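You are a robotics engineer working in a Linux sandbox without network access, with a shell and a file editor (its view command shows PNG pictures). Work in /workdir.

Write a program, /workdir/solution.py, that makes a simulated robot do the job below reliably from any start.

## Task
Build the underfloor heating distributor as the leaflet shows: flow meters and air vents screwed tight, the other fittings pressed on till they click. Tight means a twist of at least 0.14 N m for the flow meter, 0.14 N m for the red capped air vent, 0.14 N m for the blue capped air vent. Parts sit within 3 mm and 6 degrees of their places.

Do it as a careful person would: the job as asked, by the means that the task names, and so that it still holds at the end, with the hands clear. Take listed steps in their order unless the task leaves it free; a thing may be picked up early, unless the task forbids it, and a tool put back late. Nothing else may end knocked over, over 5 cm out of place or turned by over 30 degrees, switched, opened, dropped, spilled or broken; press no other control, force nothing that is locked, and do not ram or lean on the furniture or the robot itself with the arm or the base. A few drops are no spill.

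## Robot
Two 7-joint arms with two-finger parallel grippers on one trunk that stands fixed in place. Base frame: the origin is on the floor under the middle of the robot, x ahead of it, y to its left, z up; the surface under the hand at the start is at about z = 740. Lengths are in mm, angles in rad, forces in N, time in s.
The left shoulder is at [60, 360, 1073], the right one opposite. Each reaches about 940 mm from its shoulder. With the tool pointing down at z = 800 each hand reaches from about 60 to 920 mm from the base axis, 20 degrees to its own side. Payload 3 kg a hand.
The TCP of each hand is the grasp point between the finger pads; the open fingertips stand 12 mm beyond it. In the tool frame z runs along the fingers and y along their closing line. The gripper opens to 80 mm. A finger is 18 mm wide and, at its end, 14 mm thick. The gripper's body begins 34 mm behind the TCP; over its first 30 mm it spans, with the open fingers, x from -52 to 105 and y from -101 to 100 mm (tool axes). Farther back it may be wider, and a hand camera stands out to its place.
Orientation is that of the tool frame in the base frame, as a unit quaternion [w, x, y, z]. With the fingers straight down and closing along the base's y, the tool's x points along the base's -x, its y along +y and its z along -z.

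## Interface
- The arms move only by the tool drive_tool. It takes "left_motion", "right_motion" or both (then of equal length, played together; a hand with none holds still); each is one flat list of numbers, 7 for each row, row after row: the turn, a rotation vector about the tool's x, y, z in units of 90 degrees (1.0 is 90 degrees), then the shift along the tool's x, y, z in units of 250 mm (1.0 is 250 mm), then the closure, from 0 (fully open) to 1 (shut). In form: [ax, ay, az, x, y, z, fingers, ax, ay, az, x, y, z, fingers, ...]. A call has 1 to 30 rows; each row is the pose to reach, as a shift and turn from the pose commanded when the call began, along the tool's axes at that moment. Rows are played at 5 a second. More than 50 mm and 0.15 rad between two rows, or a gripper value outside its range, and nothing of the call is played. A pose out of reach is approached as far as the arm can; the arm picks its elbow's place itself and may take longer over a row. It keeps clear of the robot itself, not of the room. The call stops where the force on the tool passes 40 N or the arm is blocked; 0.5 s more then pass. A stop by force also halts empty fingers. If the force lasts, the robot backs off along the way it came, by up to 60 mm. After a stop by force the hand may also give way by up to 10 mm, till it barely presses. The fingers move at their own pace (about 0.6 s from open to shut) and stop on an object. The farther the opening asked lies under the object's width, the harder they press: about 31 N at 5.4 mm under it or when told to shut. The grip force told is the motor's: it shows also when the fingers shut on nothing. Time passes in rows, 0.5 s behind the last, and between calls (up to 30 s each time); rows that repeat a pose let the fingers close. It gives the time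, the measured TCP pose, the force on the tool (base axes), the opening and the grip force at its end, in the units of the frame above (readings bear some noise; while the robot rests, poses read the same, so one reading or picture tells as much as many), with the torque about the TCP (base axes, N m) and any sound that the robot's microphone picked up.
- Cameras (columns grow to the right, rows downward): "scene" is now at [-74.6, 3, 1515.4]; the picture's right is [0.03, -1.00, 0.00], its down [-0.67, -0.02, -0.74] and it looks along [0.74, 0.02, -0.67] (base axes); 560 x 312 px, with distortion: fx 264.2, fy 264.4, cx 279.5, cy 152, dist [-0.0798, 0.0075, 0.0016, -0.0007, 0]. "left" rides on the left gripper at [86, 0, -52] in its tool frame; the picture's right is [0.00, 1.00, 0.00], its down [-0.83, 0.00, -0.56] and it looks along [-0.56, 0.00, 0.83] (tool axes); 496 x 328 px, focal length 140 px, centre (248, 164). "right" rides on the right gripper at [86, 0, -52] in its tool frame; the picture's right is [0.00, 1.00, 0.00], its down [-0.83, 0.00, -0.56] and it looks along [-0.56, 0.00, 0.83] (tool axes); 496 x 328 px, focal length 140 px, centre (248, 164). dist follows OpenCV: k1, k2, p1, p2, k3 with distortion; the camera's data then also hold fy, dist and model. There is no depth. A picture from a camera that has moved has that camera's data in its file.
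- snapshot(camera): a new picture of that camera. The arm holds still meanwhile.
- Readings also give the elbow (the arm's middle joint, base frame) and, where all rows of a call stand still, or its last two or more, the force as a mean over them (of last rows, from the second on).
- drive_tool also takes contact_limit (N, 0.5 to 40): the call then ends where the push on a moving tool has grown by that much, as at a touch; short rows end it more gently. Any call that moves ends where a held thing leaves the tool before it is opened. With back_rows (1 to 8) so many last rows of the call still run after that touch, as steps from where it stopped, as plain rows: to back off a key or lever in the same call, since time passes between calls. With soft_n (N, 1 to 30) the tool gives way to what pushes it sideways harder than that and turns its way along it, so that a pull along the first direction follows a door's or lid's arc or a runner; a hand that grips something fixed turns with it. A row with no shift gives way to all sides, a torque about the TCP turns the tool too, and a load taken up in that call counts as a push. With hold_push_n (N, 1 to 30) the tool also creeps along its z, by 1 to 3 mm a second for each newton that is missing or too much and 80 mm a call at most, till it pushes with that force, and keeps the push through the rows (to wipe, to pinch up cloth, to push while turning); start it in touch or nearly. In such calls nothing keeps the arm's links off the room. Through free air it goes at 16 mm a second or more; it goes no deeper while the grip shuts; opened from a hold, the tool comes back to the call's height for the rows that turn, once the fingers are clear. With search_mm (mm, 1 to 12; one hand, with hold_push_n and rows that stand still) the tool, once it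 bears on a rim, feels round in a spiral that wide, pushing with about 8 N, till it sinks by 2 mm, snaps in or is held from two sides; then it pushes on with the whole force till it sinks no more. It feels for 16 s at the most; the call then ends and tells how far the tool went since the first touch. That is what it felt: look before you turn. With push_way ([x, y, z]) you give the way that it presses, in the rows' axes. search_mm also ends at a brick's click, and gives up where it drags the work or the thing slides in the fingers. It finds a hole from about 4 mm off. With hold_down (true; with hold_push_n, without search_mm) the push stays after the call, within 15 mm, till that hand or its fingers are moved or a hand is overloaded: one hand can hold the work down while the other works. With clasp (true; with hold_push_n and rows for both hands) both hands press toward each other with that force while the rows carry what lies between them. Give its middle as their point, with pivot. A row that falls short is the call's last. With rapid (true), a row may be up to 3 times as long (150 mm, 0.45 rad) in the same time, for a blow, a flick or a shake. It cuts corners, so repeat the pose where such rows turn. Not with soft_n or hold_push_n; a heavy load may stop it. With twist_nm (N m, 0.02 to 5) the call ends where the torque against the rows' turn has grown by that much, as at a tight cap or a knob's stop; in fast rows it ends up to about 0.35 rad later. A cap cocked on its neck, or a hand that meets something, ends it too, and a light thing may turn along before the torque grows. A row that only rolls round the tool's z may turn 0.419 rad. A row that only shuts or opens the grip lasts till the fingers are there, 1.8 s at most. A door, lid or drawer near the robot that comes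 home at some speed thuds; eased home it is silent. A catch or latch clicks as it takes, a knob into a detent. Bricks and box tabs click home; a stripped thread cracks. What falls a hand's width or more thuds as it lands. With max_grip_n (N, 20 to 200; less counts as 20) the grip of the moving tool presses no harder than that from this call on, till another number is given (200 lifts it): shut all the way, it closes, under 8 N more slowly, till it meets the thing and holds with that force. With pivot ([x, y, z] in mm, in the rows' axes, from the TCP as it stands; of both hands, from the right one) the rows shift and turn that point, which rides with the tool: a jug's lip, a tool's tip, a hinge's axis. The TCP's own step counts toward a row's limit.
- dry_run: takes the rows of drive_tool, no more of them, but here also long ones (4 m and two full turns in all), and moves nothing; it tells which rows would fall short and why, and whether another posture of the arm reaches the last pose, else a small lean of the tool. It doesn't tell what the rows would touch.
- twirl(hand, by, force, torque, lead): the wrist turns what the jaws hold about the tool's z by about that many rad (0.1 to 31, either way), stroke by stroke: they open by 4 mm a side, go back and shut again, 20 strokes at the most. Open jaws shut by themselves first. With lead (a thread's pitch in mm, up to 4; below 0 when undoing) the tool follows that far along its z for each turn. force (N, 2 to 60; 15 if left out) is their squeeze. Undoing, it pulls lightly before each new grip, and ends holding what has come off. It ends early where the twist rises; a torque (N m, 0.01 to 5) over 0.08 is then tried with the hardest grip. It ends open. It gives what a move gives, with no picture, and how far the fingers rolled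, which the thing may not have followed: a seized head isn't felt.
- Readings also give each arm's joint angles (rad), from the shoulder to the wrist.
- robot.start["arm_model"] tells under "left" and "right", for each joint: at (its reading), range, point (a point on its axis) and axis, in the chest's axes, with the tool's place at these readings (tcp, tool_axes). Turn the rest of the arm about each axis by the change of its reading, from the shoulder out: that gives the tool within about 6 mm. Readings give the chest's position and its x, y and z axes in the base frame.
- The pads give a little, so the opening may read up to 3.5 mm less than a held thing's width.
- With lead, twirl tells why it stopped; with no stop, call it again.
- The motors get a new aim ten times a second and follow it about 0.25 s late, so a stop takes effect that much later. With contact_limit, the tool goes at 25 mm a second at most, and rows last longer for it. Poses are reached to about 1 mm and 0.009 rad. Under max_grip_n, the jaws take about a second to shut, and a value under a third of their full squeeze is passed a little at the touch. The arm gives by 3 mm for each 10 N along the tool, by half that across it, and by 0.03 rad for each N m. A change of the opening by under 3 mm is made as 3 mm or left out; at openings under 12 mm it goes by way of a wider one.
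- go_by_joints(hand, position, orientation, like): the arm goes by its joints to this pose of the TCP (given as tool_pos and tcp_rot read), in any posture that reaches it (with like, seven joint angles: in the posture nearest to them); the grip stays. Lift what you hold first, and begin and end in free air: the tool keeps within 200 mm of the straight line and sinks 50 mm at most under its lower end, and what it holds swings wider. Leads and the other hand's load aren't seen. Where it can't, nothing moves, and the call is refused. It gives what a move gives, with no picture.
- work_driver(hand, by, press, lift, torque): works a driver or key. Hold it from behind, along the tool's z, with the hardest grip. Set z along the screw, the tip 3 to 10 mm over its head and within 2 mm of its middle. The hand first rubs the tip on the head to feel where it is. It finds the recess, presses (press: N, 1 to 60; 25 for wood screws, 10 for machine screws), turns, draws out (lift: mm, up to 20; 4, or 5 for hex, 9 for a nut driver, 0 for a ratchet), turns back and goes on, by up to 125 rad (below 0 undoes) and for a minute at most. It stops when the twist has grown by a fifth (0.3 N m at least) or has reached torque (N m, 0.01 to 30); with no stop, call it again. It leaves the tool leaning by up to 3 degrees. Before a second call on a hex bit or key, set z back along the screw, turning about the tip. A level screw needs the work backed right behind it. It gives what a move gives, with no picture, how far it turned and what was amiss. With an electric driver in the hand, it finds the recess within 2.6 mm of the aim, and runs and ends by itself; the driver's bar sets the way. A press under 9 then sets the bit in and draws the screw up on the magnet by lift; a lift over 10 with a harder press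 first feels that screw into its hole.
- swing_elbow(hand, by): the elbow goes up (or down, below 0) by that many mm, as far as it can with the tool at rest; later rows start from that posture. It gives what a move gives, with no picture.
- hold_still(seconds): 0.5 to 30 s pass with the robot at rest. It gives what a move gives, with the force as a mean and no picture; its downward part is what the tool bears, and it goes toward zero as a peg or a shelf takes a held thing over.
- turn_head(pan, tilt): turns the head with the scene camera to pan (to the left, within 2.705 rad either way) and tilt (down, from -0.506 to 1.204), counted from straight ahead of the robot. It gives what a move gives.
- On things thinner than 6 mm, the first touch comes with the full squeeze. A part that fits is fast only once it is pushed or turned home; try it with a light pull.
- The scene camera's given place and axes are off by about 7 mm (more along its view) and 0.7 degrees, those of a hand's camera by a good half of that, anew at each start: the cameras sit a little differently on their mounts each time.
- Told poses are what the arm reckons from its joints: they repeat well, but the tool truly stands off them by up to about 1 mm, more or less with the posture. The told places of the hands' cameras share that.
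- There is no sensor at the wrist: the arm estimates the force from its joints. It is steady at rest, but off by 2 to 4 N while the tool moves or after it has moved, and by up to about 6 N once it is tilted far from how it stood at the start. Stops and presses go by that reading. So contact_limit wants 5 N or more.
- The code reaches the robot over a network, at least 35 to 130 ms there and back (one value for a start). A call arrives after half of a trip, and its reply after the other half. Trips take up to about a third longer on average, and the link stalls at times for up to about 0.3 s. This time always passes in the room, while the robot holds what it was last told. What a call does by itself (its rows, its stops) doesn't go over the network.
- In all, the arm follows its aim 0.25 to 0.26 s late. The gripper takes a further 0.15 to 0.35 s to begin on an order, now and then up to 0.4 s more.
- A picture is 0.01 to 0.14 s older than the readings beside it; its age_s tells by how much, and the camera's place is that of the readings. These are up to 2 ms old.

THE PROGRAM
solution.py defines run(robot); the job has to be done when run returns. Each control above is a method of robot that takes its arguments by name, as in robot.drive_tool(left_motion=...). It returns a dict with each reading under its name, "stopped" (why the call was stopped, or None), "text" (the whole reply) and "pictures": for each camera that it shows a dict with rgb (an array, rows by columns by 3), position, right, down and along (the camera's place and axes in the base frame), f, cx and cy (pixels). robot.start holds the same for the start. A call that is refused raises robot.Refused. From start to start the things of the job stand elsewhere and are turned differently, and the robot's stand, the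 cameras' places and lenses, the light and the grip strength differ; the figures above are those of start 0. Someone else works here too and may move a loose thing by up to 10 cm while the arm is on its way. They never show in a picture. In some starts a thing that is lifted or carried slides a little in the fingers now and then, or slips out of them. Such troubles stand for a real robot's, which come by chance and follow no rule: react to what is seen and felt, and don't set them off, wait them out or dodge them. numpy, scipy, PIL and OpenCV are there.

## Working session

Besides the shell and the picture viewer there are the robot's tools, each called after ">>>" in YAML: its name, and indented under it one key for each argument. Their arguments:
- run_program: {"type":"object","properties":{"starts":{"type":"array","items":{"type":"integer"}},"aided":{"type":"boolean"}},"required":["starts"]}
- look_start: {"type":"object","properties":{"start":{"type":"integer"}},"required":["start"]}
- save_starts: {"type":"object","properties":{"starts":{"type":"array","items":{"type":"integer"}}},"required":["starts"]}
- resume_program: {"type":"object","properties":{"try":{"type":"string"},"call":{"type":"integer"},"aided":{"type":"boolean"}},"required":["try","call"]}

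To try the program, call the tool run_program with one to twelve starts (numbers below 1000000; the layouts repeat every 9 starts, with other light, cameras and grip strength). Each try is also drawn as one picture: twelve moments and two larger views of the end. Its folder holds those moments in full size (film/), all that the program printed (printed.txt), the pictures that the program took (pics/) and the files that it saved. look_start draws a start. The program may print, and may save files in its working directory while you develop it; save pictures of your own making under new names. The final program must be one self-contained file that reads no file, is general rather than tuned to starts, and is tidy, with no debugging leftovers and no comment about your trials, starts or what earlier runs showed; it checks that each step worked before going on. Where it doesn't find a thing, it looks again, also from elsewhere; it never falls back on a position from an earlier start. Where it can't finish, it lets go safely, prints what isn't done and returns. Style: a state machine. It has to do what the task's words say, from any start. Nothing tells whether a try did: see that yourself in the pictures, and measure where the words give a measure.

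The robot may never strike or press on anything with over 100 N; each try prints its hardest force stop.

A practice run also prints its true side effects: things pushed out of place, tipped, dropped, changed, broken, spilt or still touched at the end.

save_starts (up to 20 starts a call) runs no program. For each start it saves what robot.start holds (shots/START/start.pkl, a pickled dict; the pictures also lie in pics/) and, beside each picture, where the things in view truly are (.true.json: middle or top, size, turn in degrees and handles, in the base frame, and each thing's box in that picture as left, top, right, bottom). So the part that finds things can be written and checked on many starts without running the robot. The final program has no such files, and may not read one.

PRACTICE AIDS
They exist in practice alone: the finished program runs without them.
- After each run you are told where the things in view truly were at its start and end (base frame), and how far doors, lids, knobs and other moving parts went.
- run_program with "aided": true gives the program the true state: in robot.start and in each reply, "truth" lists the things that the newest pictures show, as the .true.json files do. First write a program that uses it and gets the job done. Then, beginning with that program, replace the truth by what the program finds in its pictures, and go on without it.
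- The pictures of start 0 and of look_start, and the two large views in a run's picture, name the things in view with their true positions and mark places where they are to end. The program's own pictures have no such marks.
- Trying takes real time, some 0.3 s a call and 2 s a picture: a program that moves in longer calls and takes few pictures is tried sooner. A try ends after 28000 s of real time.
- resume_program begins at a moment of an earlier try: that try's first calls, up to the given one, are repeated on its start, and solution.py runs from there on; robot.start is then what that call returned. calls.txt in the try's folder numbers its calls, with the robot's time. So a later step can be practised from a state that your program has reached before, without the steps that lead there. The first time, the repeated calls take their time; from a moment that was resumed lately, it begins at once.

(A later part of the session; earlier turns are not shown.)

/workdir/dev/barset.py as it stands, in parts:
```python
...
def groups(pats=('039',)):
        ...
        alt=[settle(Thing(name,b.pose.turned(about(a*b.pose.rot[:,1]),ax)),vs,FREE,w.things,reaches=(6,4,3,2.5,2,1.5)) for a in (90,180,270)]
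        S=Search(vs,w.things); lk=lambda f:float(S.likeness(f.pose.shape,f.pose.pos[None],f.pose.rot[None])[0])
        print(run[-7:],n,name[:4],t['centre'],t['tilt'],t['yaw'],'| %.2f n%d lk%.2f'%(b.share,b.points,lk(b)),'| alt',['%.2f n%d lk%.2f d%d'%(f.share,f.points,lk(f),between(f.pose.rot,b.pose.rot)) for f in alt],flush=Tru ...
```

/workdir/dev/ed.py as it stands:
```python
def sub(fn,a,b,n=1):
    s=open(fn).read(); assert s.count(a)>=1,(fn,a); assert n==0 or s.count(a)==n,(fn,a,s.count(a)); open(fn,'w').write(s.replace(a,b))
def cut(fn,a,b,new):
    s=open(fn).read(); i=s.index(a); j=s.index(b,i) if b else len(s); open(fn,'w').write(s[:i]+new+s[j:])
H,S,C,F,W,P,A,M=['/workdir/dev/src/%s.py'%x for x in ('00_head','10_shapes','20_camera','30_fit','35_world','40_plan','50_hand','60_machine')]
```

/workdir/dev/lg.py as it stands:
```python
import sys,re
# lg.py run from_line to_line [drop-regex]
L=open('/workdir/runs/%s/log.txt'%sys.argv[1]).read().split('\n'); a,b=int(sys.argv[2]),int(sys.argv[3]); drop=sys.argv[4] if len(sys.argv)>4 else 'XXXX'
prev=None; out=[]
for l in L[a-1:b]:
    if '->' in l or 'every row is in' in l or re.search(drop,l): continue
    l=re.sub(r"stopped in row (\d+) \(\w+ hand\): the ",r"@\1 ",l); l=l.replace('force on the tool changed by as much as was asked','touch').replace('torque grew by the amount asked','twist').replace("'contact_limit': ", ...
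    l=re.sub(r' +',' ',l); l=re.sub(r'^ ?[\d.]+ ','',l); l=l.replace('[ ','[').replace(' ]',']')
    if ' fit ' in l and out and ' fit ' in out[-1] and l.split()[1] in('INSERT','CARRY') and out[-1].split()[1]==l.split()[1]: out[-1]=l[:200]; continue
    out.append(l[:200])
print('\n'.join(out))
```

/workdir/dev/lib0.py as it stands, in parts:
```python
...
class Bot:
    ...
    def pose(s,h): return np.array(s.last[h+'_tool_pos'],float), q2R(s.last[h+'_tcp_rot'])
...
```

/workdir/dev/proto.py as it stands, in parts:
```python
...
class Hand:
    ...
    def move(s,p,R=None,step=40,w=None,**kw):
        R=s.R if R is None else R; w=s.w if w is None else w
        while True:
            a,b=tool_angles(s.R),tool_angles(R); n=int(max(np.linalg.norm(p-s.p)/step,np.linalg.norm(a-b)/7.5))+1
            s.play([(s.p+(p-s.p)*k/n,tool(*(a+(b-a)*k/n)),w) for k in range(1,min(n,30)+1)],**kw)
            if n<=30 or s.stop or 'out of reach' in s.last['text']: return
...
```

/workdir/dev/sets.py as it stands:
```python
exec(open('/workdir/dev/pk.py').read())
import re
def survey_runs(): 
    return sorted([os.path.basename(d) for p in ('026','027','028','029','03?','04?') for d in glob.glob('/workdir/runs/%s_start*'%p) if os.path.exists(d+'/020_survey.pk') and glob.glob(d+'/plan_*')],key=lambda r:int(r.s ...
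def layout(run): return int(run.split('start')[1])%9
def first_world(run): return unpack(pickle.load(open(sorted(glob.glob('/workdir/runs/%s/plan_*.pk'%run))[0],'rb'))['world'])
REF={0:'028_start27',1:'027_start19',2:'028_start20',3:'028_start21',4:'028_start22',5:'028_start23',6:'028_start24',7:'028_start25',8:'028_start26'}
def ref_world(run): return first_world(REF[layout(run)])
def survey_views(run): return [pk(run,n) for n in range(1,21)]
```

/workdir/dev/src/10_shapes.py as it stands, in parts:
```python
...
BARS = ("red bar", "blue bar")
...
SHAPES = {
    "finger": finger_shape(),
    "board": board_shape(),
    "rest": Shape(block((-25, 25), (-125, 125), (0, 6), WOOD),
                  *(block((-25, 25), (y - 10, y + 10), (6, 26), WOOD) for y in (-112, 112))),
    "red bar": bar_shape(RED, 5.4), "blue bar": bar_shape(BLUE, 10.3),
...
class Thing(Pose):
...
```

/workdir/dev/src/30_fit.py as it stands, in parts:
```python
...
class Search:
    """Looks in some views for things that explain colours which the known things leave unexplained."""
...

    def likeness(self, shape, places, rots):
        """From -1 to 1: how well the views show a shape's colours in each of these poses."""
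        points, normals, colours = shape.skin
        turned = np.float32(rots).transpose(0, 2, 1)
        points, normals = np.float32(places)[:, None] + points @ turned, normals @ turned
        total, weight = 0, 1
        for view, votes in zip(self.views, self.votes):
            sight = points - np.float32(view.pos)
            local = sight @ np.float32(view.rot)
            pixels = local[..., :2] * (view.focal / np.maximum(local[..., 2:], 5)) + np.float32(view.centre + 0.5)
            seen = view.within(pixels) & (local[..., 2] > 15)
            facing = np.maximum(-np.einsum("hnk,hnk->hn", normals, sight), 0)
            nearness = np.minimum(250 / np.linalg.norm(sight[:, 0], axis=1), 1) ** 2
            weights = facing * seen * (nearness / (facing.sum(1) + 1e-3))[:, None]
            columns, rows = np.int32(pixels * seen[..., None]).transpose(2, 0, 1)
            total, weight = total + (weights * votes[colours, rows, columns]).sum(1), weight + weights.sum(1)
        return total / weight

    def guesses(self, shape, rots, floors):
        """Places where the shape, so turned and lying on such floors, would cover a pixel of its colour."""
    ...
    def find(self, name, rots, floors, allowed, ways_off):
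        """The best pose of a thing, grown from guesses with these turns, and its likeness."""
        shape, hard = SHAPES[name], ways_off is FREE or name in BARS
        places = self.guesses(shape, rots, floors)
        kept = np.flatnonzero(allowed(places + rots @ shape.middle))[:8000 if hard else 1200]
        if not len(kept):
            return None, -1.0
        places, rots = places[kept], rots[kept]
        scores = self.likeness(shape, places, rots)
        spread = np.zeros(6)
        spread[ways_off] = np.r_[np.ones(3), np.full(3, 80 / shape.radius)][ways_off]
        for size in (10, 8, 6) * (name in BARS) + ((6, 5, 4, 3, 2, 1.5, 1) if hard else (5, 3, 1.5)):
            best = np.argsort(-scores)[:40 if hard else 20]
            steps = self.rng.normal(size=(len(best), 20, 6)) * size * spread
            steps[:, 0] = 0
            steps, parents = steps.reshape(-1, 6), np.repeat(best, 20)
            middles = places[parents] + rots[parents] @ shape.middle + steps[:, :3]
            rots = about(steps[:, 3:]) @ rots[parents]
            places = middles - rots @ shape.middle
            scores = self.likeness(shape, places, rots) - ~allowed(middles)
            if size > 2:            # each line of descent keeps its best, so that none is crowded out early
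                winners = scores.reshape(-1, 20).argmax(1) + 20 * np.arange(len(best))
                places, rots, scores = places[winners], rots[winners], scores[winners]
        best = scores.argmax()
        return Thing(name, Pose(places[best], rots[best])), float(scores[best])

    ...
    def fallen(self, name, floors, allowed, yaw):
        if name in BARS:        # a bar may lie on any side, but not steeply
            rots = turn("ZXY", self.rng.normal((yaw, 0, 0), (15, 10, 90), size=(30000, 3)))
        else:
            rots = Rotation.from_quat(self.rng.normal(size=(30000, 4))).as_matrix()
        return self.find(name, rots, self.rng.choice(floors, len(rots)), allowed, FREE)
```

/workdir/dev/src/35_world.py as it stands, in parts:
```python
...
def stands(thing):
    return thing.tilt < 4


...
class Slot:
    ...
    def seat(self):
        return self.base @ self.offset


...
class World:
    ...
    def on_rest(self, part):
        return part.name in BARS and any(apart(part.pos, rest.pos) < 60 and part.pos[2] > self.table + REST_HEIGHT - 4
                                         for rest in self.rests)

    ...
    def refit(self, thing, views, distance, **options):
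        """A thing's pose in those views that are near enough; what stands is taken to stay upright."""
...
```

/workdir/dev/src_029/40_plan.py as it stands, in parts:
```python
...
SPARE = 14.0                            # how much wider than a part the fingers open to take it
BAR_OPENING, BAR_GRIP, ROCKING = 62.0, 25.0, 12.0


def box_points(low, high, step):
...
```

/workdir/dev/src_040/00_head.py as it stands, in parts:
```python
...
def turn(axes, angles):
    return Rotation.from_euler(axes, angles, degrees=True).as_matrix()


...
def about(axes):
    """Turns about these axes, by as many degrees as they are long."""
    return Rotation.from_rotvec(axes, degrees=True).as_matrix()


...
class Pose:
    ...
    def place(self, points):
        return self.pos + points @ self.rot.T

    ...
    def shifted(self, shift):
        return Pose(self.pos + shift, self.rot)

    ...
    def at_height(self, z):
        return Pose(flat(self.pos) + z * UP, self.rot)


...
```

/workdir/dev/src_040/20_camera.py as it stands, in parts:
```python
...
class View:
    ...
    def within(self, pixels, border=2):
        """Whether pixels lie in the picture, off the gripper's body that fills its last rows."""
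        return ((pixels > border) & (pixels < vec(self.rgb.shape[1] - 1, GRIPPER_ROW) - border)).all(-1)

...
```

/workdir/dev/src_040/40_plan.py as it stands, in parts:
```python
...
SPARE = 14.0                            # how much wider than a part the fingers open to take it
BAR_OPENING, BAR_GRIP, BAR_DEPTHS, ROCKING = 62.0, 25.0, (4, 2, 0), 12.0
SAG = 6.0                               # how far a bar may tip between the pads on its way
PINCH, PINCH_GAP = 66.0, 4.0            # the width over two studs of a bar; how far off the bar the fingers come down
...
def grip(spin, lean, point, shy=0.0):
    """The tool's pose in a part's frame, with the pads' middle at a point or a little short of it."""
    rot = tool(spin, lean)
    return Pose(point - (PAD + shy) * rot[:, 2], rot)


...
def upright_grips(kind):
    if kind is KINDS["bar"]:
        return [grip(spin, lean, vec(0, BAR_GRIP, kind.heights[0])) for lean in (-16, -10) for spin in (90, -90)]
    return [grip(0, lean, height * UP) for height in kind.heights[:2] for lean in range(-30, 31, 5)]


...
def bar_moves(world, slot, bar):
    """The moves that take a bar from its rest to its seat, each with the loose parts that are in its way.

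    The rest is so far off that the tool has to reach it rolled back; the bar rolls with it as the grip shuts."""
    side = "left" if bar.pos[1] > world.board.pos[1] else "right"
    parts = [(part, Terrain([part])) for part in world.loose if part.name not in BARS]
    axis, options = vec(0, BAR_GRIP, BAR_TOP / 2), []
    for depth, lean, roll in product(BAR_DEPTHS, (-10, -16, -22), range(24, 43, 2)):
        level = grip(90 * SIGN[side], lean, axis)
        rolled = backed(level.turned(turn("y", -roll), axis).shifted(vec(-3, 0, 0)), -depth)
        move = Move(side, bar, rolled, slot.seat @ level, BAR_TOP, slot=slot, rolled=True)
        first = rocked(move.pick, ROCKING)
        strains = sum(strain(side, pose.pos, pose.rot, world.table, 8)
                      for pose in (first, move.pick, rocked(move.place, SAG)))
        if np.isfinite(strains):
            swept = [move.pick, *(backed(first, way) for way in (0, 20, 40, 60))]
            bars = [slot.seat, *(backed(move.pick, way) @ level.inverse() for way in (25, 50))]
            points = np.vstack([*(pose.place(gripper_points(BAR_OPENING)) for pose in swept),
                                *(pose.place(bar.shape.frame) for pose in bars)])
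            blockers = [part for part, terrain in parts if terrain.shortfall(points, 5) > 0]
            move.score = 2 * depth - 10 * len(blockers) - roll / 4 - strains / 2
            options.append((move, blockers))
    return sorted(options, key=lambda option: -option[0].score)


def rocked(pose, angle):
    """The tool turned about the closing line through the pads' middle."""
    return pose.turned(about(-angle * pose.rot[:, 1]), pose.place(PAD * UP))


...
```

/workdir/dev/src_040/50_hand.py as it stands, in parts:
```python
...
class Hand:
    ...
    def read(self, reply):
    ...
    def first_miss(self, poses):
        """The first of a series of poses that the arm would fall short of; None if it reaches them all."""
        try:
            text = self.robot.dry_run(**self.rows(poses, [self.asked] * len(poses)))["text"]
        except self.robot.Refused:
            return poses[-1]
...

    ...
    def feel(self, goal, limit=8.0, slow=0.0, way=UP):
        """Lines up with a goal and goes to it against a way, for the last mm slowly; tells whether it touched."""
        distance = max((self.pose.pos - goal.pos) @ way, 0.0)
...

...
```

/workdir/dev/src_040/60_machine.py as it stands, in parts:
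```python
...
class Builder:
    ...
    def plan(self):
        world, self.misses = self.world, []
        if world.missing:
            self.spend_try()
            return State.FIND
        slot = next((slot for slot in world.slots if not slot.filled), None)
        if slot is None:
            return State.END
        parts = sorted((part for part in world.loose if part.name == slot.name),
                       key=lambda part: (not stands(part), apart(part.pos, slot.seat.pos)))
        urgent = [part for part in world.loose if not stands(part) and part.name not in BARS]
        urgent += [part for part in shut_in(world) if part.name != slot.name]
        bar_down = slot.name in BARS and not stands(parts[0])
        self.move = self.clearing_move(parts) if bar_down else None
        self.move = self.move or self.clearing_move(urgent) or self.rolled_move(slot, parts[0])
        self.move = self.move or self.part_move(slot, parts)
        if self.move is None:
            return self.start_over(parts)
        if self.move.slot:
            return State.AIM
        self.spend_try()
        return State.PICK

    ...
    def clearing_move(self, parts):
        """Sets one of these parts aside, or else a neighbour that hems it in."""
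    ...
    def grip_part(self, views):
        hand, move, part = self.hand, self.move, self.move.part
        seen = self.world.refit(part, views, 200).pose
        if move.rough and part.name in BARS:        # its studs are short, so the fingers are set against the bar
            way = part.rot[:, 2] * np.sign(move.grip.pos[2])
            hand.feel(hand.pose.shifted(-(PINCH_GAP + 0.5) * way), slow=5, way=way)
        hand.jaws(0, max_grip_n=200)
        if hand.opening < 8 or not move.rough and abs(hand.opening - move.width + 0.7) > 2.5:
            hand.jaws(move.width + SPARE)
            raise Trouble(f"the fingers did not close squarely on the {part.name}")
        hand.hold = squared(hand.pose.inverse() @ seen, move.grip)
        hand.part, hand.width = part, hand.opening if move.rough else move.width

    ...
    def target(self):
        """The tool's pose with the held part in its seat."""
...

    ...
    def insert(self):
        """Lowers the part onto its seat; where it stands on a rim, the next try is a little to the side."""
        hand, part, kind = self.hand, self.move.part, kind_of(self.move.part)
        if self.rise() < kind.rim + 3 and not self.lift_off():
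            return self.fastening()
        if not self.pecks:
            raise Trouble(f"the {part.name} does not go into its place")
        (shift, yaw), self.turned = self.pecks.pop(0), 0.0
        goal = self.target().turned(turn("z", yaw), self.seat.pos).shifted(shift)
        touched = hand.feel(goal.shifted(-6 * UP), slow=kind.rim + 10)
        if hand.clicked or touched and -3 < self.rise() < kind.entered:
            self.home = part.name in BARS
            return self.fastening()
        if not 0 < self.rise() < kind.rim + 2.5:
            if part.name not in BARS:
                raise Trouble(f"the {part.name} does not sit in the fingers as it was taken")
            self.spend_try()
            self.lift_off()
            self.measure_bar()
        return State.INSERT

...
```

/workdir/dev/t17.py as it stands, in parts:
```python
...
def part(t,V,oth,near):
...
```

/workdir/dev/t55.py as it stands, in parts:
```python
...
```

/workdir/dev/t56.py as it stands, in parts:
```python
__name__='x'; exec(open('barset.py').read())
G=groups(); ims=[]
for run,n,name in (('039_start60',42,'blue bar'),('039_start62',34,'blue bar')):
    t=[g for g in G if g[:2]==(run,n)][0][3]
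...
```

```bash
cd /workdir/dev; cat > t57.py <<'E'
__name__='x'; exec(open('barset.py').read())
def find2(self,name,rots,floors,allowed,N=8000,lines=40,project=True,prior=-0.3,sizes=(10,8,6,6,5,4,3,2,1.5,1)):
    shape=SHAPES[name]; floors=np.broadcast_to(floors,len(rots))
    def lk(p,r): return np.concatenate([likeness(self,shape,p[k:k+4000],r[k:k+4000],prior) for k in range(0,len(p),4000)])
    places=self.guesses(shape,rots,floors); kept=np.flatnonzero(allowed(places+rots@shape.middle))[:N]
    places,rots,floors=places[kept],rots[kept],floors[kept]; scores=lk(places,rots)
    spread=np.r_[np.ones(3),np.full(3,80/shape.radius)]; spread[4]=2
    for size in sizes:
        best=np.argsort(-scores)[:lines]; steps=self.rng.normal(size=(len(best),20,6))*size*spread; steps[:,0]=0
        steps,parents=steps.reshape(-1,6),np.repeat(best,20)
        middles=places[parents]+rots[parents]@shape.middle+steps[:,:3]; rots=rots[parents]@about(steps[:,3:]); places=middles-rots@shape.middle; floors=floors[parents]
        if project: places[:,2]=floors-(rots[:,2]@shape.corners.T).min(1)
        scores=lk(places,rots)-~allowed(middles)
        if size>2:
            w=scores.reshape(-1,20).argmax(1)+20*np.arange(len(best)); places,rots,scores,floors=places[w],rots[w],scores[w],floors[w]
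    b=scores.argmax(); return Thing(name,Pose(places[b],rots[b])),float(scores[b]),len(kept)
def likeness(self,shape,places,rots,prior):
    points, normals, colours = shape.skin
    turned = np.float32(rots).transpose(0, 2, 1)
    points, normals = np.float32(places)[:, None] + points @ turned, normals @ turned
    total, weight = prior, 1
    for view, votes in zip(self.views, self.votes):
        sight = points - np.float32(view.pos)
        local = sight @ np.float32(view.rot)
        pixels = local[..., :2] * (view.focal / np.maximum(local[..., 2:], 5)) + np.float32(view.centre + 0.5)
        seen = view.within(pixels) & (local[..., 2] > 15)
        facing = np.maximum(-np.einsum("hnk,hnk->hn", normals, sight), 0)
        nearness = np.minimum(250 / np.linalg.norm(sight[:, 0], axis=1), 1) ** 2
        weights = facing * seen * (nearness / (facing.sum(1) + 1e-3))[:, None]
        columns, rows = np.int32(pixels * seen[..., None]).transpose(2, 0, 1)
        total, weight = total + (weights * votes[colours, rows, columns]).sum(1), weight + weights.sum(1)
    return total / weight
G=groups()
for run,n,name in (('039_start62',34,'blue bar'),('039_start60',42,'blue bar'),('039_start63',34,'blue bar')):
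    t=[g for g in G if g[:2]==(run,n)][0][3]
    vs=[pk(run,n+k) for k in range(3)]; w=vs[0].world; S=Search(vs,w.things)
    for opts in (dict(),dict(prior=-1),dict(prior=-1,project=False),dict(prior=-1,N=24000,lines=80)):
        res=[]; t0=time.time()
        for k in range(6):
            M=30000 if opts.get('N',0)<10000 else 90000
            rots=turn('ZXY',np.c_[S.rng.normal((0,0),(12,14),size=(M,2)),S.rng.uniform(-180,180,M)])
            g,l,kept=find2(S,name,rots,w.table+S.rng.choice([0,0,0,0,12,72,100],M),w.vacant,**opts); f=w.refit(g,vs,350,reaches=(6,4,3,2.5,2,1.5))
            res.append('%3d/%.2f/%.2f'%(np.linalg.norm(f.pose.middle-t['centre']),l,f.share))
        print(run[-2:],opts,kept,res,'%.1fs'%((time.time()-t0)/6),flush=True)
E
python3 t57.py
```

```text
62 {} 8000 [' 10/0.16/0.35', '  2/0.18/0.67', '  2/0.19/0.67', '  2/0.24/0.67', '  2/0.20/0.67', '  2/0.18/0.67'] 1.0s
62 {'prior': -1} 8000 ['  2/-0.01/0.68', '  2/-0.03/0.67', '  2/-0.02/0.67', '  2/-0.04/0.67', '  2/-0.02/0.67', '  2/-0.03/0.67'] 1.0s
62 {'prior': -1, 'project': False} 8000 ['  2/-0.05/0.65', '  2/-0.05/0.67', '  2/0.00/0.68', '  2/-0.05/0.67', '  2/-0.02/0.68', '  2/-0.03/0.67'] 0.9s
62 {'prior': -1, 'N': 24000, 'lines': 80} 24000 ['  2/-0.02/0.67', '  2/-0.02/0.67', '  2/-0.03/0.68', '  2/-0.01/0.67', '  2/-0.01/0.68', '  2/-0.02/0.67'] 1.8s
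60 {} 8000 [' 95/0.12/0.15', ' 91/0.14/0.12', ' 92/0.10/0.12', ' 94/0.14/0.11', ' 96/0.12/0.14', ' 93/0.08/0.13'] 0.8s
60 {'prior': -1} 8000 [' 93/-0.05/0.11', ' 96/-0.05/0.13', ' 99/-0.05/0.14', ' 93/-0.06/0.13', ' 97/-0.06/0.13', ' 92/-0.07/0.10'] 0.8s
60 {'prior': -1, 'project': False} 8000 [' 89/-0.06/0.13', ' 89/-0.05/0.15', ' 89/-0.04/0.14', ' 92/-0.06/0.14', ' 94/-0.06/0.15', ' 95/-0.07/0.14'] 0.8s
60 {'prior': -1, 'N': 24000, 'lines': 80} 24000 [' 94/-0.05/0.11', ' 96/-0.06/0.11', ' 95/-0.05/0.13', ' 95/-0.05/0.11', ' 96/-0.06/0.15', ' 93/-0.06/0.11'] 1.6s
63 {} 8000 ['  0/0.37/0.70', '  0/0.37/0.70', '  1/0.37/0.70', '  0/0.36/0.70', '  0/0.36/0.70', '  1/0.37/0.70'] 0.8s
63 {'prior': -1} 8000 ['  0/0.14/0.70', '  1/0.14/0.70', '  0/0.13/0.70', '  0/0.14/0.70', '  0/0.13/0.70', '  1/0.14/0.70'] 0.8s
63 {'prior': -1, 'project': False} 8000 ['  0/0.12/0.70', '  1/0.13/0.70', '  1/0.13/0.70', '  0/0.12/0.70', '  0/0.13/0.70', '  1/0.13/0.70'] 0.8s
63 {'prior': -1, 'N': 24000, 'lines': 80} 24000 ['  1/0.13/0.70', '  0/0.13/0.70', '  1/0.14/0.70', '  1/0.14/0.70', '  0/0.14/0.70', '  0/0.13/0.70'] 1.6s
```

```bash
cd /workdir/dev; python3 - <<'E'
from ed import *
sub(F,'''    def likeness(self, shape, places, rots):
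        """From -1 to 1: how well the views show a shape's colours in each of these poses."""
        points, normals, colours = shape.skin
''','''    def likeness(self, name, places, rots):
        """From about -1 to 1: how well the views show a thing's colours in each of these poses."""
        points, normals, colours = SHAPES[name].skin
        credit = 0.5 * (name in BARS)       # lettering and glare break up a bar's colours
''')
sub(F,'''            total, weight = total + (weights * votes[colours, rows, columns]).sum(1), weight + weights.sum(1)
''','''            total, weight = total + (weights * (votes[colours, rows, columns] + credit)).sum(1), weight + weights.sum(1)
''')
sub(F,'self.likeness(shape, places, rots)','self.likeness(name, places, rots)',2)
sub(F,'''        if name in BARS:        # a bar may lie on any side, but not steeply
            rots = turn("ZXY", self.rng.normal((yaw, 0, 0), (15, 10, 90), size=(30000, 3)))
''','''        if name in BARS:        # a bar may lie on any side, but not steeply
            rots = turn("ZXY", self.rng.normal((yaw, 0, 0), (13, 14, 200), size=(30000, 3)))
''')
E
sed -i 's/S.likeness(f.pose.shape,/S.likeness(f.pose.name,/' barset.py
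time python3 t55.py
```

```text
start56 35 blue [865.0, -305.0, 760.0] 90 -91.0 ref 0.65 | 0.66 off 0.7 mm 0.6 deg tilt 90.0 5s
start56 46 blue [503.0, -115.0, 760.0] 90 -75.0 ref 0.80 | 0.80 off 0.3 mm 0.7 deg tilt 90.0 4s
start56 53 blue [499.0, -115.0, 770.0] 0 -75.0 ref 0.75 | 0.75 off 0.2 mm 0.5 deg tilt 0.0 6s
start56 69 red  [866.0, 288.0, 760.0] 90 -98.0 ref 0.78 | 0.78 off 0.3 mm 1.9 deg tilt 90.0 5s
start56 75 red  [511.0, -83.0, 760.0] 90 -75.0 ref 0.80 | 0.80 off 0.3 mm 2.0 deg tilt 90.0 5s
start56 88 red  [501.0, -84.0, 770.0] 0 -75.0 ref 0.82 | 0.81 off 0.2 mm 0.5 deg tilt 0.0 7s
start57 37 blue [870.0, -196.0, 760.0] 90 -90.0 ref 0.61 | 0.61 off 1.3 mm 2.2 deg tilt 90.0 5s
start58 37 blue [851.0, -291.0, 764.0] 89 -100.0 ref 0.64 | 0.65 off 0.8 mm 2.4 deg tilt 90.0 5s
start58 54 blue [495.0, -142.0, 760.0] 90 75.0 ref 0.75 | 0.75 off 0.6 mm 0.7 deg tilt 90.0 4s
start58 69 blue [504.0, -145.0, 770.0] 180 75.0 ref 0.74 | 0.73 off 1.0 mm 0.2 deg tilt 180.0 6s
start59 31 blue [869.0, -299.0, 760.0] 90 -99.0 ref 0.64 | 0.64 off 0.4 mm 1.0 deg tilt 90.0 4s
start59 49 blue [512.0, -177.0, 760.0] 90 -105.0 ref 0.77 | 0.77 off 0.6 mm 2.1 deg tilt 90.0 4s
start59 56 blue [504.0, -174.0, 770.0] 0 -90.0 ref 0.74 | 0.73 off 0.3 mm 0.3 deg tilt 0.0 6s
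start59 69 red  [850.0, 160.0, 762.0] 96 -70.0 ref 0.63 | 0.63 off 0.1 mm 0.2 deg tilt 96.9 6s
start60 31 blue [872.0, -299.0, 760.0] 90 -92.0 ref 0.56 | 0.58 off 1.8 mm 0.9 deg tilt 90.0 5s
start60 42 blue [861.0, -307.0, 770.0] 0 -78.0 ref 0.46 | 0.45 off 0.3 mm 2.4 deg tilt 0.0 16s
start60 48 blue [501.0, -175.0, 770.0] 0 -90.0 ref 0.44 | 0.45 off 0.2 mm 0.3 deg tilt 0.0 14s
start60 63 red  [930.0, 257.0, 778.0] 0 -90.0 ref 0.73 | 0.71 off 0.4 mm 0.5 deg tilt 0.0 2s
start60 75 red  [501.0, 126.0, 770.0] 0 -105.0 ref 0.83 | 0.81 off 0.5 mm 1.0 deg tilt 0.0 7s
start61 34 blue [872.0, -293.0, 760.0] 90 -90.0 ref 0.56 | 0.57 off 1.9 mm 2.5 deg tilt 90.0 5s
start62 34 blue [807.0, -165.0, 832.0] 124 -89.0 ref 0.10 | 0.67 off 7.7 mm 166.6 deg tilt 126.1 14s
start63 34 blue [852.0, -289.0, 767.0] 133 -103.0 ref 0.70 | 0.65 off 0.7 mm 3.4 deg tilt 126.9 4s
start63 44 blue [512.0, -146.0, 760.0] 90 -92.0 ref 0.69 | 0.70 off 0.3 mm 1.5 deg tilt 90.0 4s
start64 39 blue [810.0, -312.0, 771.0] 180 -84.0 ref 0.74 | 0.72 off 0.2 mm 1.1 deg tilt 180.0 6s
start64 61 blue [807.0, -311.0, 771.0] 180 -84.0 ref 0.79 | 0.75 off 0.4 mm 1.2 deg tilt 180.0 6s
real	2m35.712s
user	4m13.486s
sys	0m4.574s
```

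```bash
cd /workdir/dev; diff -r src src_040; cmp <(cat src_040/*.py) ../solution.py && echo "solution = 040"
```

```text
diff -r src/10_shapes.py src_040/10_shapes.py
120c120
<         *(drum(radius, zs, BRASS, y=y) for y in STUDS for radius, zs in ((11, (-8, 0)), (9.8, (-18, -8)))),
---
>         *(drum(9.5, (-18, 0), GREY, y=y) for y in STUDS),
diff -r src/30_fit.py src_040/30_fit.py
114,117c114,116
<     def likeness(self, name, places, rots):
<         """From about -1 to 1: how well the views show a thing's colours in each of these poses."""
<         points, normals, colours = SHAPES[name].skin
<         credit = 0.5 * (name in BARS)       # lettering and glare break up a bar's colours
---
>     def likeness(self, shape, places, rots):
>         """From -1 to 1: how well the views show a shape's colours in each of these poses."""
>         points, normals, colours = shape.skin
130c129
<             total, weight = total + (weights * (votes[colours, rows, columns] + credit)).sum(1), weight + weights.sum(1)
---
>             total, weight = total + (weights * votes[colours, rows, columns]).sum(1), weight + weights.sum(1)
151c150
<         shape, hard = SHAPES[name], ways_off is FREE or name in BARS
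---
>         shape = SHAPES[name]
153c152
<         kept = np.flatnonzero(allowed(places + rots @ shape.middle))[:8000 if hard else 1200]
---
>         kept = np.flatnonzero(allowed(places + rots @ shape.middle))[:1200 if len(ways_off) < 4 else 8000]
157c156
<         scores = self.likeness(name, places, rots)
---
>         scores = self.likeness(shape, places, rots)
160,161c159,160
<         for size in (10, 8, 6) * (name in BARS) + ((6, 5, 4, 3, 2, 1.5, 1) if hard else (5, 3, 1.5)):
<             best = np.argsort(-scores)[:40 if hard else 20]
---
>         for size in (5, 3, 1.5) if len(ways_off) < 4 else (6, 5, 4, 3, 2, 1.5, 1):
>             best = np.argsort(-scores)[:20 if len(ways_off) < 4 else 40]
168c167
<             scores = self.likeness(name, places, rots) - ~allowed(middles)
---
>             scores = self.likeness(shape, places, rots) - ~allowed(middles)
176c175
<         rots = turn("z", self.rng.uniform(*yaws, size=(8000, 1))) @ turn("y" if name in BARS else "x", tilt)
---
>         rots = turn("z", self.rng.uniform(*yaws, size=(8000, 1))) @ turn("x", tilt)
181c180
<             rots = turn("ZXY", self.rng.normal((yaw, 0, 0), (13, 14, 200), size=(30000, 3)))
---
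>             rots = turn("ZXY", self.rng.normal((yaw, 0, 0), (15, 6, 90), size=(30000, 3)))
diff -r src/35_world.py src_040/35_world.py
19c19
<     "bar": Kind(32.0, (14,), 4.0, round=False, rim=BAR_TOP, rests=(0, 90, 180), topple=4.0),
---
>     "bar": Kind(32.0, (14,), 4.0, round=False, rim=BAR_TOP, topple=4.0),
149c149
<         if stands(thing) or len(views) < 2 or thing.name not in BARS and abs(thing.tilt - nearest_rest(thing)) < 0.1:
---
>         if stands(thing) or len(views) < 2 or abs(thing.tilt - nearest_rest(thing)) < 0.1:
210,213d209
<             if part.name in BARS and fits[-1].share > 0.25:     # its studs and its outlets look much alike
<                 bar = fits[-1].pose
<                 over = Thing(bar.name, bar.turned(about(180 * bar.rot[:, 1]), bar.place(BAR_TOP / 2 * UP)))
<                 fits[-1] = max(fits[-1], refit(over), key=lambda fit: fit.share)
222c218
<         best, points, needed, enough = None, 15, 0.42, 0.72
---
>         best, needed, enough = None, 0.42, 0.72
225,226c221
<             points, needed, enough = 200, 0.33, 0.52
<             ways = [(0, self.table + REST_HEIGHT - OUTLETS), (-90, self.table), *ways]
---
>             needed, enough, ways = 0.33, 0.5, [(0, self.table + REST_HEIGHT - OUTLETS), ways[0], ways[-1]]
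229c224
<                 if fit.points > points and fit.share > needed and self.can_lie(fit.pose):
---
>                 if fit.points > 15 and fit.share > needed and self.can_lie(fit.pose):
solution = 040
```

```bash
cd /workdir/dev; for s in 56 60; do echo == $s; n=$(grep -n "MOVE.*bar.*ASIDE" /workdir/runs/039_start$s/log.txt | head -1 | cut -d: -f1); python3 lg.py 039_start$s $n $((n+75)) "dry_run|fit (red|blue) (th|wh|ve)|fit (cl|fl|ac)|FIND drive" | cut -c1-210 | head -48; done
```

```text
== 56
c98 PLAN MOVE right blue bar [852.6 -329.9 760.6] tilt 90.0 yaw 89.3 pick [838. -305.8 764.2][-0.8 10. 0.3] place [477.1 -121. 763.6][15. 10. 0.] ASIDE score 14.4 joints [0.052, 0.794, 0.314, 1.333, -
c99 PICK drive r 14 [838.6 -350.3 826.8] [-0.6 10.3 0.1] o 79.9 F [-0.6, 1.4, -1.3] Tz 0.18 
c100 PICK look 38 blue banded ma [865.0, -305.0] z740.0 tilt 90 yaw -91.0
c101 PICK drive r 5 [837.5 -306.2 826.3] [-0.7 9.9 0.5] o 79.9 F [-0.3, 0.8, -2.2] Tz -0.02 
c102 PICK look 39 blue banded ma [865.0, -305.0] z740.0 tilt 90 yaw -91.0
c102 PICK fit blue bar [852.5 -329.1 760.6] tilt 90.0 yaw 89.3 moved [-0.1 0.8 0.] n 386 share 0.65 2
c103 FIND drive r 12 [780.1 -539.3 908.9] [54.7 4.9 0.] o 79.9 F [-1.4, 2.0, 0.3] Tz 0.03 
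c104 FIND look 40 blue banded ma [865.0, -305.0] z740.0 tilt 90 yaw -91.0
c105 FIND drive r 12 [729.5 -429.6 911.] [0.2 5.2 0.1] o 79.9 F [-0.9, 1.2, -2.9] Tz -0.02 
c106 FIND look 41 blue banded ma [865.0, -305.0] z740.0 tilt 90 yaw -91.0
c107 FIND drive r 11 [770.1 -320.7 909.6] [-45.3 -0. 0.] o 79.9 F [-1.6, 2.9, -2.5] Tz -0.09 
c108 FIND look 42 blue banded ma [865.0, -305.0] z740.0 tilt 90 yaw -91.0
c108 FIND fit blue bar [852.4 -329. 760.6] tilt 90.0 yaw 89.0 moved [-0.2 0.2 0.] n 435 share 0.59 2
c109 PLAN MOVE right blue bar [852.4 -329. 760.6] tilt 90.0 yaw 89.0 pick [837.9 -304.7 764.2][-1.1 10. 0.3] place [477.1 -121. 763.6][15. 10. 0.] ASIDE score 14.4 joints [-0.239, 0.71, 0.375, 1.501, 
c110 PICK drive r 11 [837.1 -350. 826.3] [-1. 10.1 0.4] o 79.9 F [-0.9, 1.0, -2.4] Tz 0.11 
c111 PICK look 43 blue banded ma [865.0, -305.0] z740.0 tilt 90 yaw -91.0
c112 PICK drive r 5 [837.9 -304.4 825.4] [-1.1 10.1 0.4] o 79.9 F [-2.4, 0.7, -1.6] Tz -0.05 
c113 PICK look 44 blue banded ma [865.0, -305.0] z740.0 tilt 90 yaw -91.0
c113 PICK fit blue bar [852.5 -329. 760.6] tilt 90.0 yaw 89.3 moved [0.2 -0. 0.] n 385 share 0.64 2
c114 PICK drive r 8 {cl8.0} [837.5 -305.2 764.4] [-0.5 10. -0.1] o 79.9 F [-2.8, -0.2, -2.5] Tz 0.11 
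c115 PICK look 45 blue banded ma [865.0, -305.0] z740.0 tilt 90 yaw -91.0
c115 PICK fit blue bar [851.8 -329.7 760.6] tilt 90.0 yaw 89.4 moved [-0.7 -0.7 0.] n 126 share 0.52 1
c115 PICK fit blue bar [852.4 -329.1 760.6] tilt 90.0 yaw 89.3 moved [-0.1 -0.1 0.] n 512 share 0.62 3
c116 PICK drive r 6 {cl8.0} [841.6 -305.7 764.3] [-0.5 10. -0.1] o 79.9 F [-2.3, 1.3, -3.2] Tz 0.04 
c117 PICK drive r 2 {g200} [841.2 -305. 764.6] [-0.8 10. -0.] o 69.6 F [-0.4, 0.4, -2.5] Tz 0.04 
c117 PICK hold [-10.7 -24. 5.8] planned [-14.1 -24. 6.]
c118 CARRY drive r 24 [478. -121.2 836.9] [15.1 9.6 0.1] o 69.6 F [-1.7, 2.5, -6.3] Tz -0.08 
c119 LAY drive r 12 {cl8.0} [480.7 -119.9 764.3] [15.1 10.3 0.] o 69.6 F [-0.6, 1.9, -4.6] Tz 0.0 
c120 LAY drive r 2 [480.7 -120.1 764.4] [15.1 10.1 -0.1] o 79.7 F [-0.4, 2.1, -1.2] Tz -0.09 
c121 LAY drive r 5 [480.5 -120.9 823.7] [15.1 10.1 0.1] o 79.7 F [-1.2, 2.0, -2.1] Tz -0.05 
c122 FIND drive r 10 [519.7 -224.5 910.7] [54.6 5.3 -0.] o 79.7 F [-0.6, 0.7, -2.3] Tz 0.03 
c123 FIND look 46 blue banded ma [503.0, -115.0] z740.0 tilt 90 yaw -75.0
c124 FIND drive r 12 [469.6 -114.3 909.8] [0.2 5. -0.] o 79.7 F [-1.2, 0.9, -0.2] Tz 0.04 
c125 FIND look 47 blue banded ma [503.0, -115.0] z740.0 tilt 90 yaw -75.0
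c126 FIND drive r 11 [510.3 -30.1 909.9] [-45.2 0.1 -0.3] o 79.7 F [-1.2, -0.7, -2.7] Tz -0.03 
c127 FIND look 48 blue banded ma [503.0, -115.0] z740.0 tilt 90 yaw -75.0
c127 FIND fit blue bar [449. 189.6 766.2] tilt 0.0 yaw 4.7 moved [-0. 1.7 0.] n 214 share 0.07 2
c127 FIND fit blue bar [487.6 184.6 766.2] tilt 0.0 yaw -9.6 moved [-6.5 -3.2 0.] n 332 share 0.06 2
c127 FIND fit blue bar [521.7 -137.1 766.2] tilt 0.0 yaw 17.3 moved [-3.7 1.3 0.] n 1220 share 0.15 3
c127 FIND fit blue bar [458.2 189.6 758.2] tilt 0.0 yaw 4.5 moved [1.5 -0.6 0.] n 248 share 0.07 2
c127 FIND fit blue bar [848. 204.2 758.2] tilt 0.0 yaw -6.8 moved [-1. -2.7 0.] n 170 share 0.19 1
c127 FIND fit blue bar [498.2 -140.7 760.1] tilt 89.5 yaw 35.4 moved [4. 0.9 -3.7] n 816 share 0.82 3
c127 FIND fit blue bar [498. -140.7 760.4] tilt 90.0 yaw 104.3 moved [-0.1 -0. 0.] n 824 share 0.82 3
c128 PLAN drive r 15 [450.5 -480.3 949.] [0.1 0. 0.3] o 79.7 F [-1.1, 1.5, -2.0] Tz -0.04 
c129 PLAN MOVE left blue bar [498. -140.7 760.4] tilt 90.0 yaw 104.3 pick [535.7 -106.3 764.][-165.7 -0. -0.2] place [499.4 -115. 803.2][-165. -90. 0.] ASIDE score 4.8 joints [-0.009, -0.239, -0.302, 
c130 PICK drive l 30 [519.9 -21.7 824.] [-152.9 -0.1 -0.6] o 79.9 F [-0.9, 1.8, -0.3] Tz -0.09 
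c131 PICK drive l 3 [524.9 -62.4 824.3] [-165.5 -0.2 0.] o 79.9 F [-0.8, 0.6, -0.4] Tz -0.14 
c132 PICK look 49 blue banded ma [503.0, -115.0] z740.0 tilt 90 yaw -75.0
== 60
c87 PLAN MOVE right blue bar [882.1 -323.7 760.2] tilt 90.0 yaw -92.1 pick [833.8 -297.9 763.5][-2.2 25. 0.3] place [506.1 -175.6 807.][-15. -65. 0.] ASIDE score 7.1 joints [0.319, 0.766, -0.056, 1.34
c88 PICK drive r 14 [832.9 -343.3 825.8] [-2. 25.2 0.4] o 79.8 F [0.2, -1.4, -0.9] Tz 0.18 
c89 PICK look 34 blue banded ma [872.0, -299.0] z740.0 tilt 90 yaw -92.0
c90 PICK drive r 5 [834.1 -297. 827.5] [-2.4 25.2 0.4] o 79.8 F [-0.8, -0.3, -1.4] Tz -0.02 
c91 PICK look 35 blue banded ma [872.0, -299.0] z740.0 tilt 90 yaw -92.0
c91 PICK fit blue bar [882.3 -323.2 760.2] tilt 90.0 yaw -92.0 moved [0.2 0.5 0.] n 928 share 0.56 2
c92 FIND drive r 13 [780.5 -539.7 908.8] [54.8 4.8 0.2] o 79.8 F [0.0, 0.7, 0.2] Tz 0.03 
c93 FIND look 36 blue banded ma [872.0, -299.0] z740.0 tilt 90 yaw -92.0
c94 FIND drive r 12 [729.9 -429.1 910.9] [0.5 4.9 -0.1] o 79.8 F [2.0, -0.9, -0.7] Tz -0.02 
c95 FIND look 37 blue banded ma [872.0, -299.0] z740.0 tilt 90 yaw -92.0
c96 FIND drive r 11 [770.1 -319. 909.8] [-45.1 0.3 -0.] o 79.8 F [0.2, 0.0, 0.1] Tz 0.12 
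c97 FIND look 38 blue banded ma [872.0, -299.0] z740.0 tilt 90 yaw -92.0
c97 FIND fit blue bar [882.2 -323.9 760.2] tilt 90.0 yaw -92.2 moved [-0.1 -0.7 0.] n 937 share 0.60 2
c98 PLAN MOVE right blue bar [882.2 -323.9 760.2] tilt 90.0 yaw -92.2 pick [834. -298.1 763.5][-2.3 25. 0.3] place [506.1 -175.6 807.][-15. -65. 0.] ASIDE score 7.1 joints [0.005, 0.67, 0.066, 1.515, 
c99 PICK drive r 11 [832.1 -343.3 827.6] [-2.6 25.2 0.6] o 79.8 F [1.1, 1.9, -0.4] Tz -0.06 
c100 PICK look 39 blue banded ma [872.0, -299.0] z740.0 tilt 90 yaw -92.0
c101 PICK drive r 5 [834.2 -297.8 826.] [-2.4 25. 0.2] o 79.8 F [0.0, -0.7, -0.2] Tz 0.07 
c102 PICK look 40 blue banded ma [872.0, -299.0] z740.0 tilt 90 yaw -92.0
c102 PICK fit blue bar [882.3 -323.2 760.2] tilt 90.0 yaw -92.1 moved [0.1 0.7 0.] n 872 share 0.59 2
c103 PICK drive r 8 {cl8.0} [834. -298.1 763.7] [-2.1 25.1 0.8] o 79.8 F [0.5, 1.3, -1.6] Tz 0.08 
c104 PICK look 41 blue banded ma [872.0, -299.0] z740.0 tilt 90 yaw -92.0
c104 PICK fit blue bar [883.6 -322.8 760.2] tilt 90.0 yaw -92.0 moved [1.3 0.4 0.] n 268 share 0.47 1
c104 PICK fit blue bar [882.5 -323.1 760.2] tilt 90.0 yaw -92.2 moved [0.1 0.1 0.] n 1142 share 0.55 3
c105 PICK drive r 6 {cl8.0} [838.4 -297.4 763.8] [-2.1 25.1 0.8] o 79.8 F [0.3, 1.8, -1.3] Tz -0.03 
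c106 PICK drive r 2 {g200} [838. -297.8 763.7] [-2.2 24.9 0.8] o 68.7 F [-0.5, 1.5, -1.2] Tz -0.32 
c106 PICK hold [-39.7 -24. 22.2] planned [-43.3 -24. 23.7]
c107 CARRY drive r 23 [812. -287.6 900.8] [-3.2 17.8 1.9] o 17.6 F [0.1, -2.4, -1.5] Tz 0.07 ['@8 held thing left the tool']
c107 CARRY TROUBLE
c108 RECOVER drive r 2 [812. -287.8 900.8] [-3.2 17.8 1.9] o 79.6 F [0.2, -1.9, -0.8] Tz 0.13 
c109 RECOVER drive r 4 [812. -287.8 900.8] [-3.2 17.8 1.9] o 79.6 F [0.1, -1.9, -0.9] Tz 0.13 
c110 FIND drive r 13 [780.1 -399.3 909.5] [55.1 5. -0.] o 79.6 F [1.4, 0.0, 0.0] Tz 0.12 
c111 FIND look 42 blue banded ma [861.0, -307.0] z740.0 tilt 0 yaw -78.0
c112 FIND drive r 12 [730.2 -289.1 910.] [-0.2 4.8 0.2] o 79.6 F [1.1, 0.3, -1.0] Tz 0.08 
c113 FIND look 43 blue banded ma [861.0, -307.0] z740.0 tilt 0 yaw -78.0
c114 FIND drive r 10 [769.5 -179.2 909.5] [-44.8 0.2 -0.2] o 79.6 F [1.5, 0.7, -0.7] Tz 0.12 
c115 FIND look 44 blue banded ma [861.0, -307.0] z740.0 tilt 0 yaw -78.0
c115 FIND fit blue bar [453. -118.3 765.8] tilt 0.0 yaw 9.2 moved [-0.2 1.7 0.] n 32 share 0.16 3
c115 FIND fit blue bar [866.9 -330.3 757.8] tilt 0.0 yaw 11.9 moved [0.5 -2.9 0.] n 1298 share 0.48 3
c115 FIND fit blue bar [443. -102.7 757.8] tilt 0.0 yaw 10.1 moved [0. 0.6 0.] n 30 share 0.17 3
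c115 FIND fit blue bar [815.8 -335.5 798.3] tilt 143.9 yaw -176.9 moved [6.9 -5.1 0.6] n 323 share 0.24 3
c115 FIND fit blue bar [862.5 -333.1 782.3] tilt 122.0 yaw -163.8 moved [1.7 -4.2 -3.2] n 325 share 0.36 3
c115 FIND fit blue bar [789.5 -17.9 817.2] tilt 141.3 yaw 179.2 moved [-0.9 -2.8 -3.8] n 124 share 0.19 3
c116 PLAN MOVE right blue bar [866.9 -330.3 757.8] tilt 0.0 yaw 11.9 pick [861.1 -307.1 807.7][11.9 15. 0.] place [502. -174.8 807.7][0. 15. 0.] ASIDE score 7.4 joints [0.161, 0.747, 0.12, 1.384, -0.1
c117 PICK drive r 14 [861.1 -307.5 830.5] [11.8 15. 0.2] o 79.6 F [1.3, -0.3, -0.5] Tz 0.03 
c118 PICK look 45 blue banded ma [861.0, -307.0] z740.0 tilt 0 yaw -78.0
c118 PICK fit blue bar [866. -330.1 757.8] tilt 0.0 yaw 11.9 moved [-0.9 0.3 0.] n 460 share 0.74 1
c119 PICK drive r 5 {cl8.0} [860.2 -307.4 807.6] [11.8 15. 0.2] o 79.6 F [0.7, -0.7, -0.7] Tz -0.01 
c120 PICK look 46 blue banded ma [861.0, -307.0] z740.0 tilt 0 yaw -78.0
```

```bash
cd /workdir/dev; python3 - <<'E'
from ed import *
sub(M,'''        if move.rough and part.name in BARS:        # its studs are short, so the fingers are set against the bar
            way = part.rot[:, 2] * np.sign(move.grip.pos[2])
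            hand.feel(hand.pose.shifted(-(PINCH_GAP + 0.5) * way), slow=5, way=way)
''','''        if move.rough and part.name in BARS:        # its studs are short, so the fingers go close up to the bar
            way = seen.rot[:, 2] * np.sign(move.grip.pos[2])
            gap = PINCH_GAP + (hand.pose.pos - seen.place(move.grip.pos)) @ way
            hand.feel(hand.pose.shifted((1.2 - gap) * way), slow=5, way=way)
''')
sub(P,'for lean in (-16, -10) for spin in (90, -90)]','for lean in BAR_LEANS for spin in (90, -90)]')
sub(P,'product(BAR_DEPTHS, (-10, -16, -22), range(24, 43, 2))','product(BAR_DEPTHS, BAR_LEANS, range(24, 43, 2))')
sub(P,'''BAR_OPENING, BAR_GRIP, BAR_DEPTHS, ROCKING = 62.0, 25.0, (4, 2, 0), 12.0
''','''BAR_OPENING, BAR_GRIP, ROCKING = 62.0, 25.0, 12.0
BAR_DEPTHS, BAR_LEANS = (4, 2, 0), (-10, -16, -22)
''')
sub(M,'''        bar_down = slot.name in BARS and not stands(parts[0])
        self.move = self.clearing_move(parts) if bar_down else None
''','''        awkward_bar = slot.name in BARS and (not stands(parts[0]) or world.on_rest(parts[0]) and len(self.failed) > 2)
        self.move = self.clearing_move(parts) if awkward_bar else None
''')
sub(M,'''        goal = self.target().turned(turn("z", yaw), self.seat.pos).shifted(shift)
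''','''        goal = self.target().turned(turn("z", yaw), self.seat.pos).shifted(shift)
        if part.name in BARS:       # where the arm cannot hold it level, the seat will level it
            goals = (rocked(goal, -angle) for angle in range(0, 11, 2))
            goal = next((pose for pose in goals if not hand.first_miss([pose.at_height(hand.pose.pos[2]), pose])), goal)
''')
E
grep -n "failed" src/60_machine.py
```

```text
62:        self.pecks, self.failed = [], []
80:            self.failed += [self.move] if self.move else []
87:            raise Hopeless("too many tries have failed")
171:        awkward_bar = slot.name in BARS and (not stands(parts[0]) or world.on_rest(parts[0]) and len(self.failed) > 2)
230:                       and between(move.pick.rot, other.pick.rot) < 25 for other in self.failed)
512:        slot.filled, self.slot_tries, self.failed = True, 0, []
```

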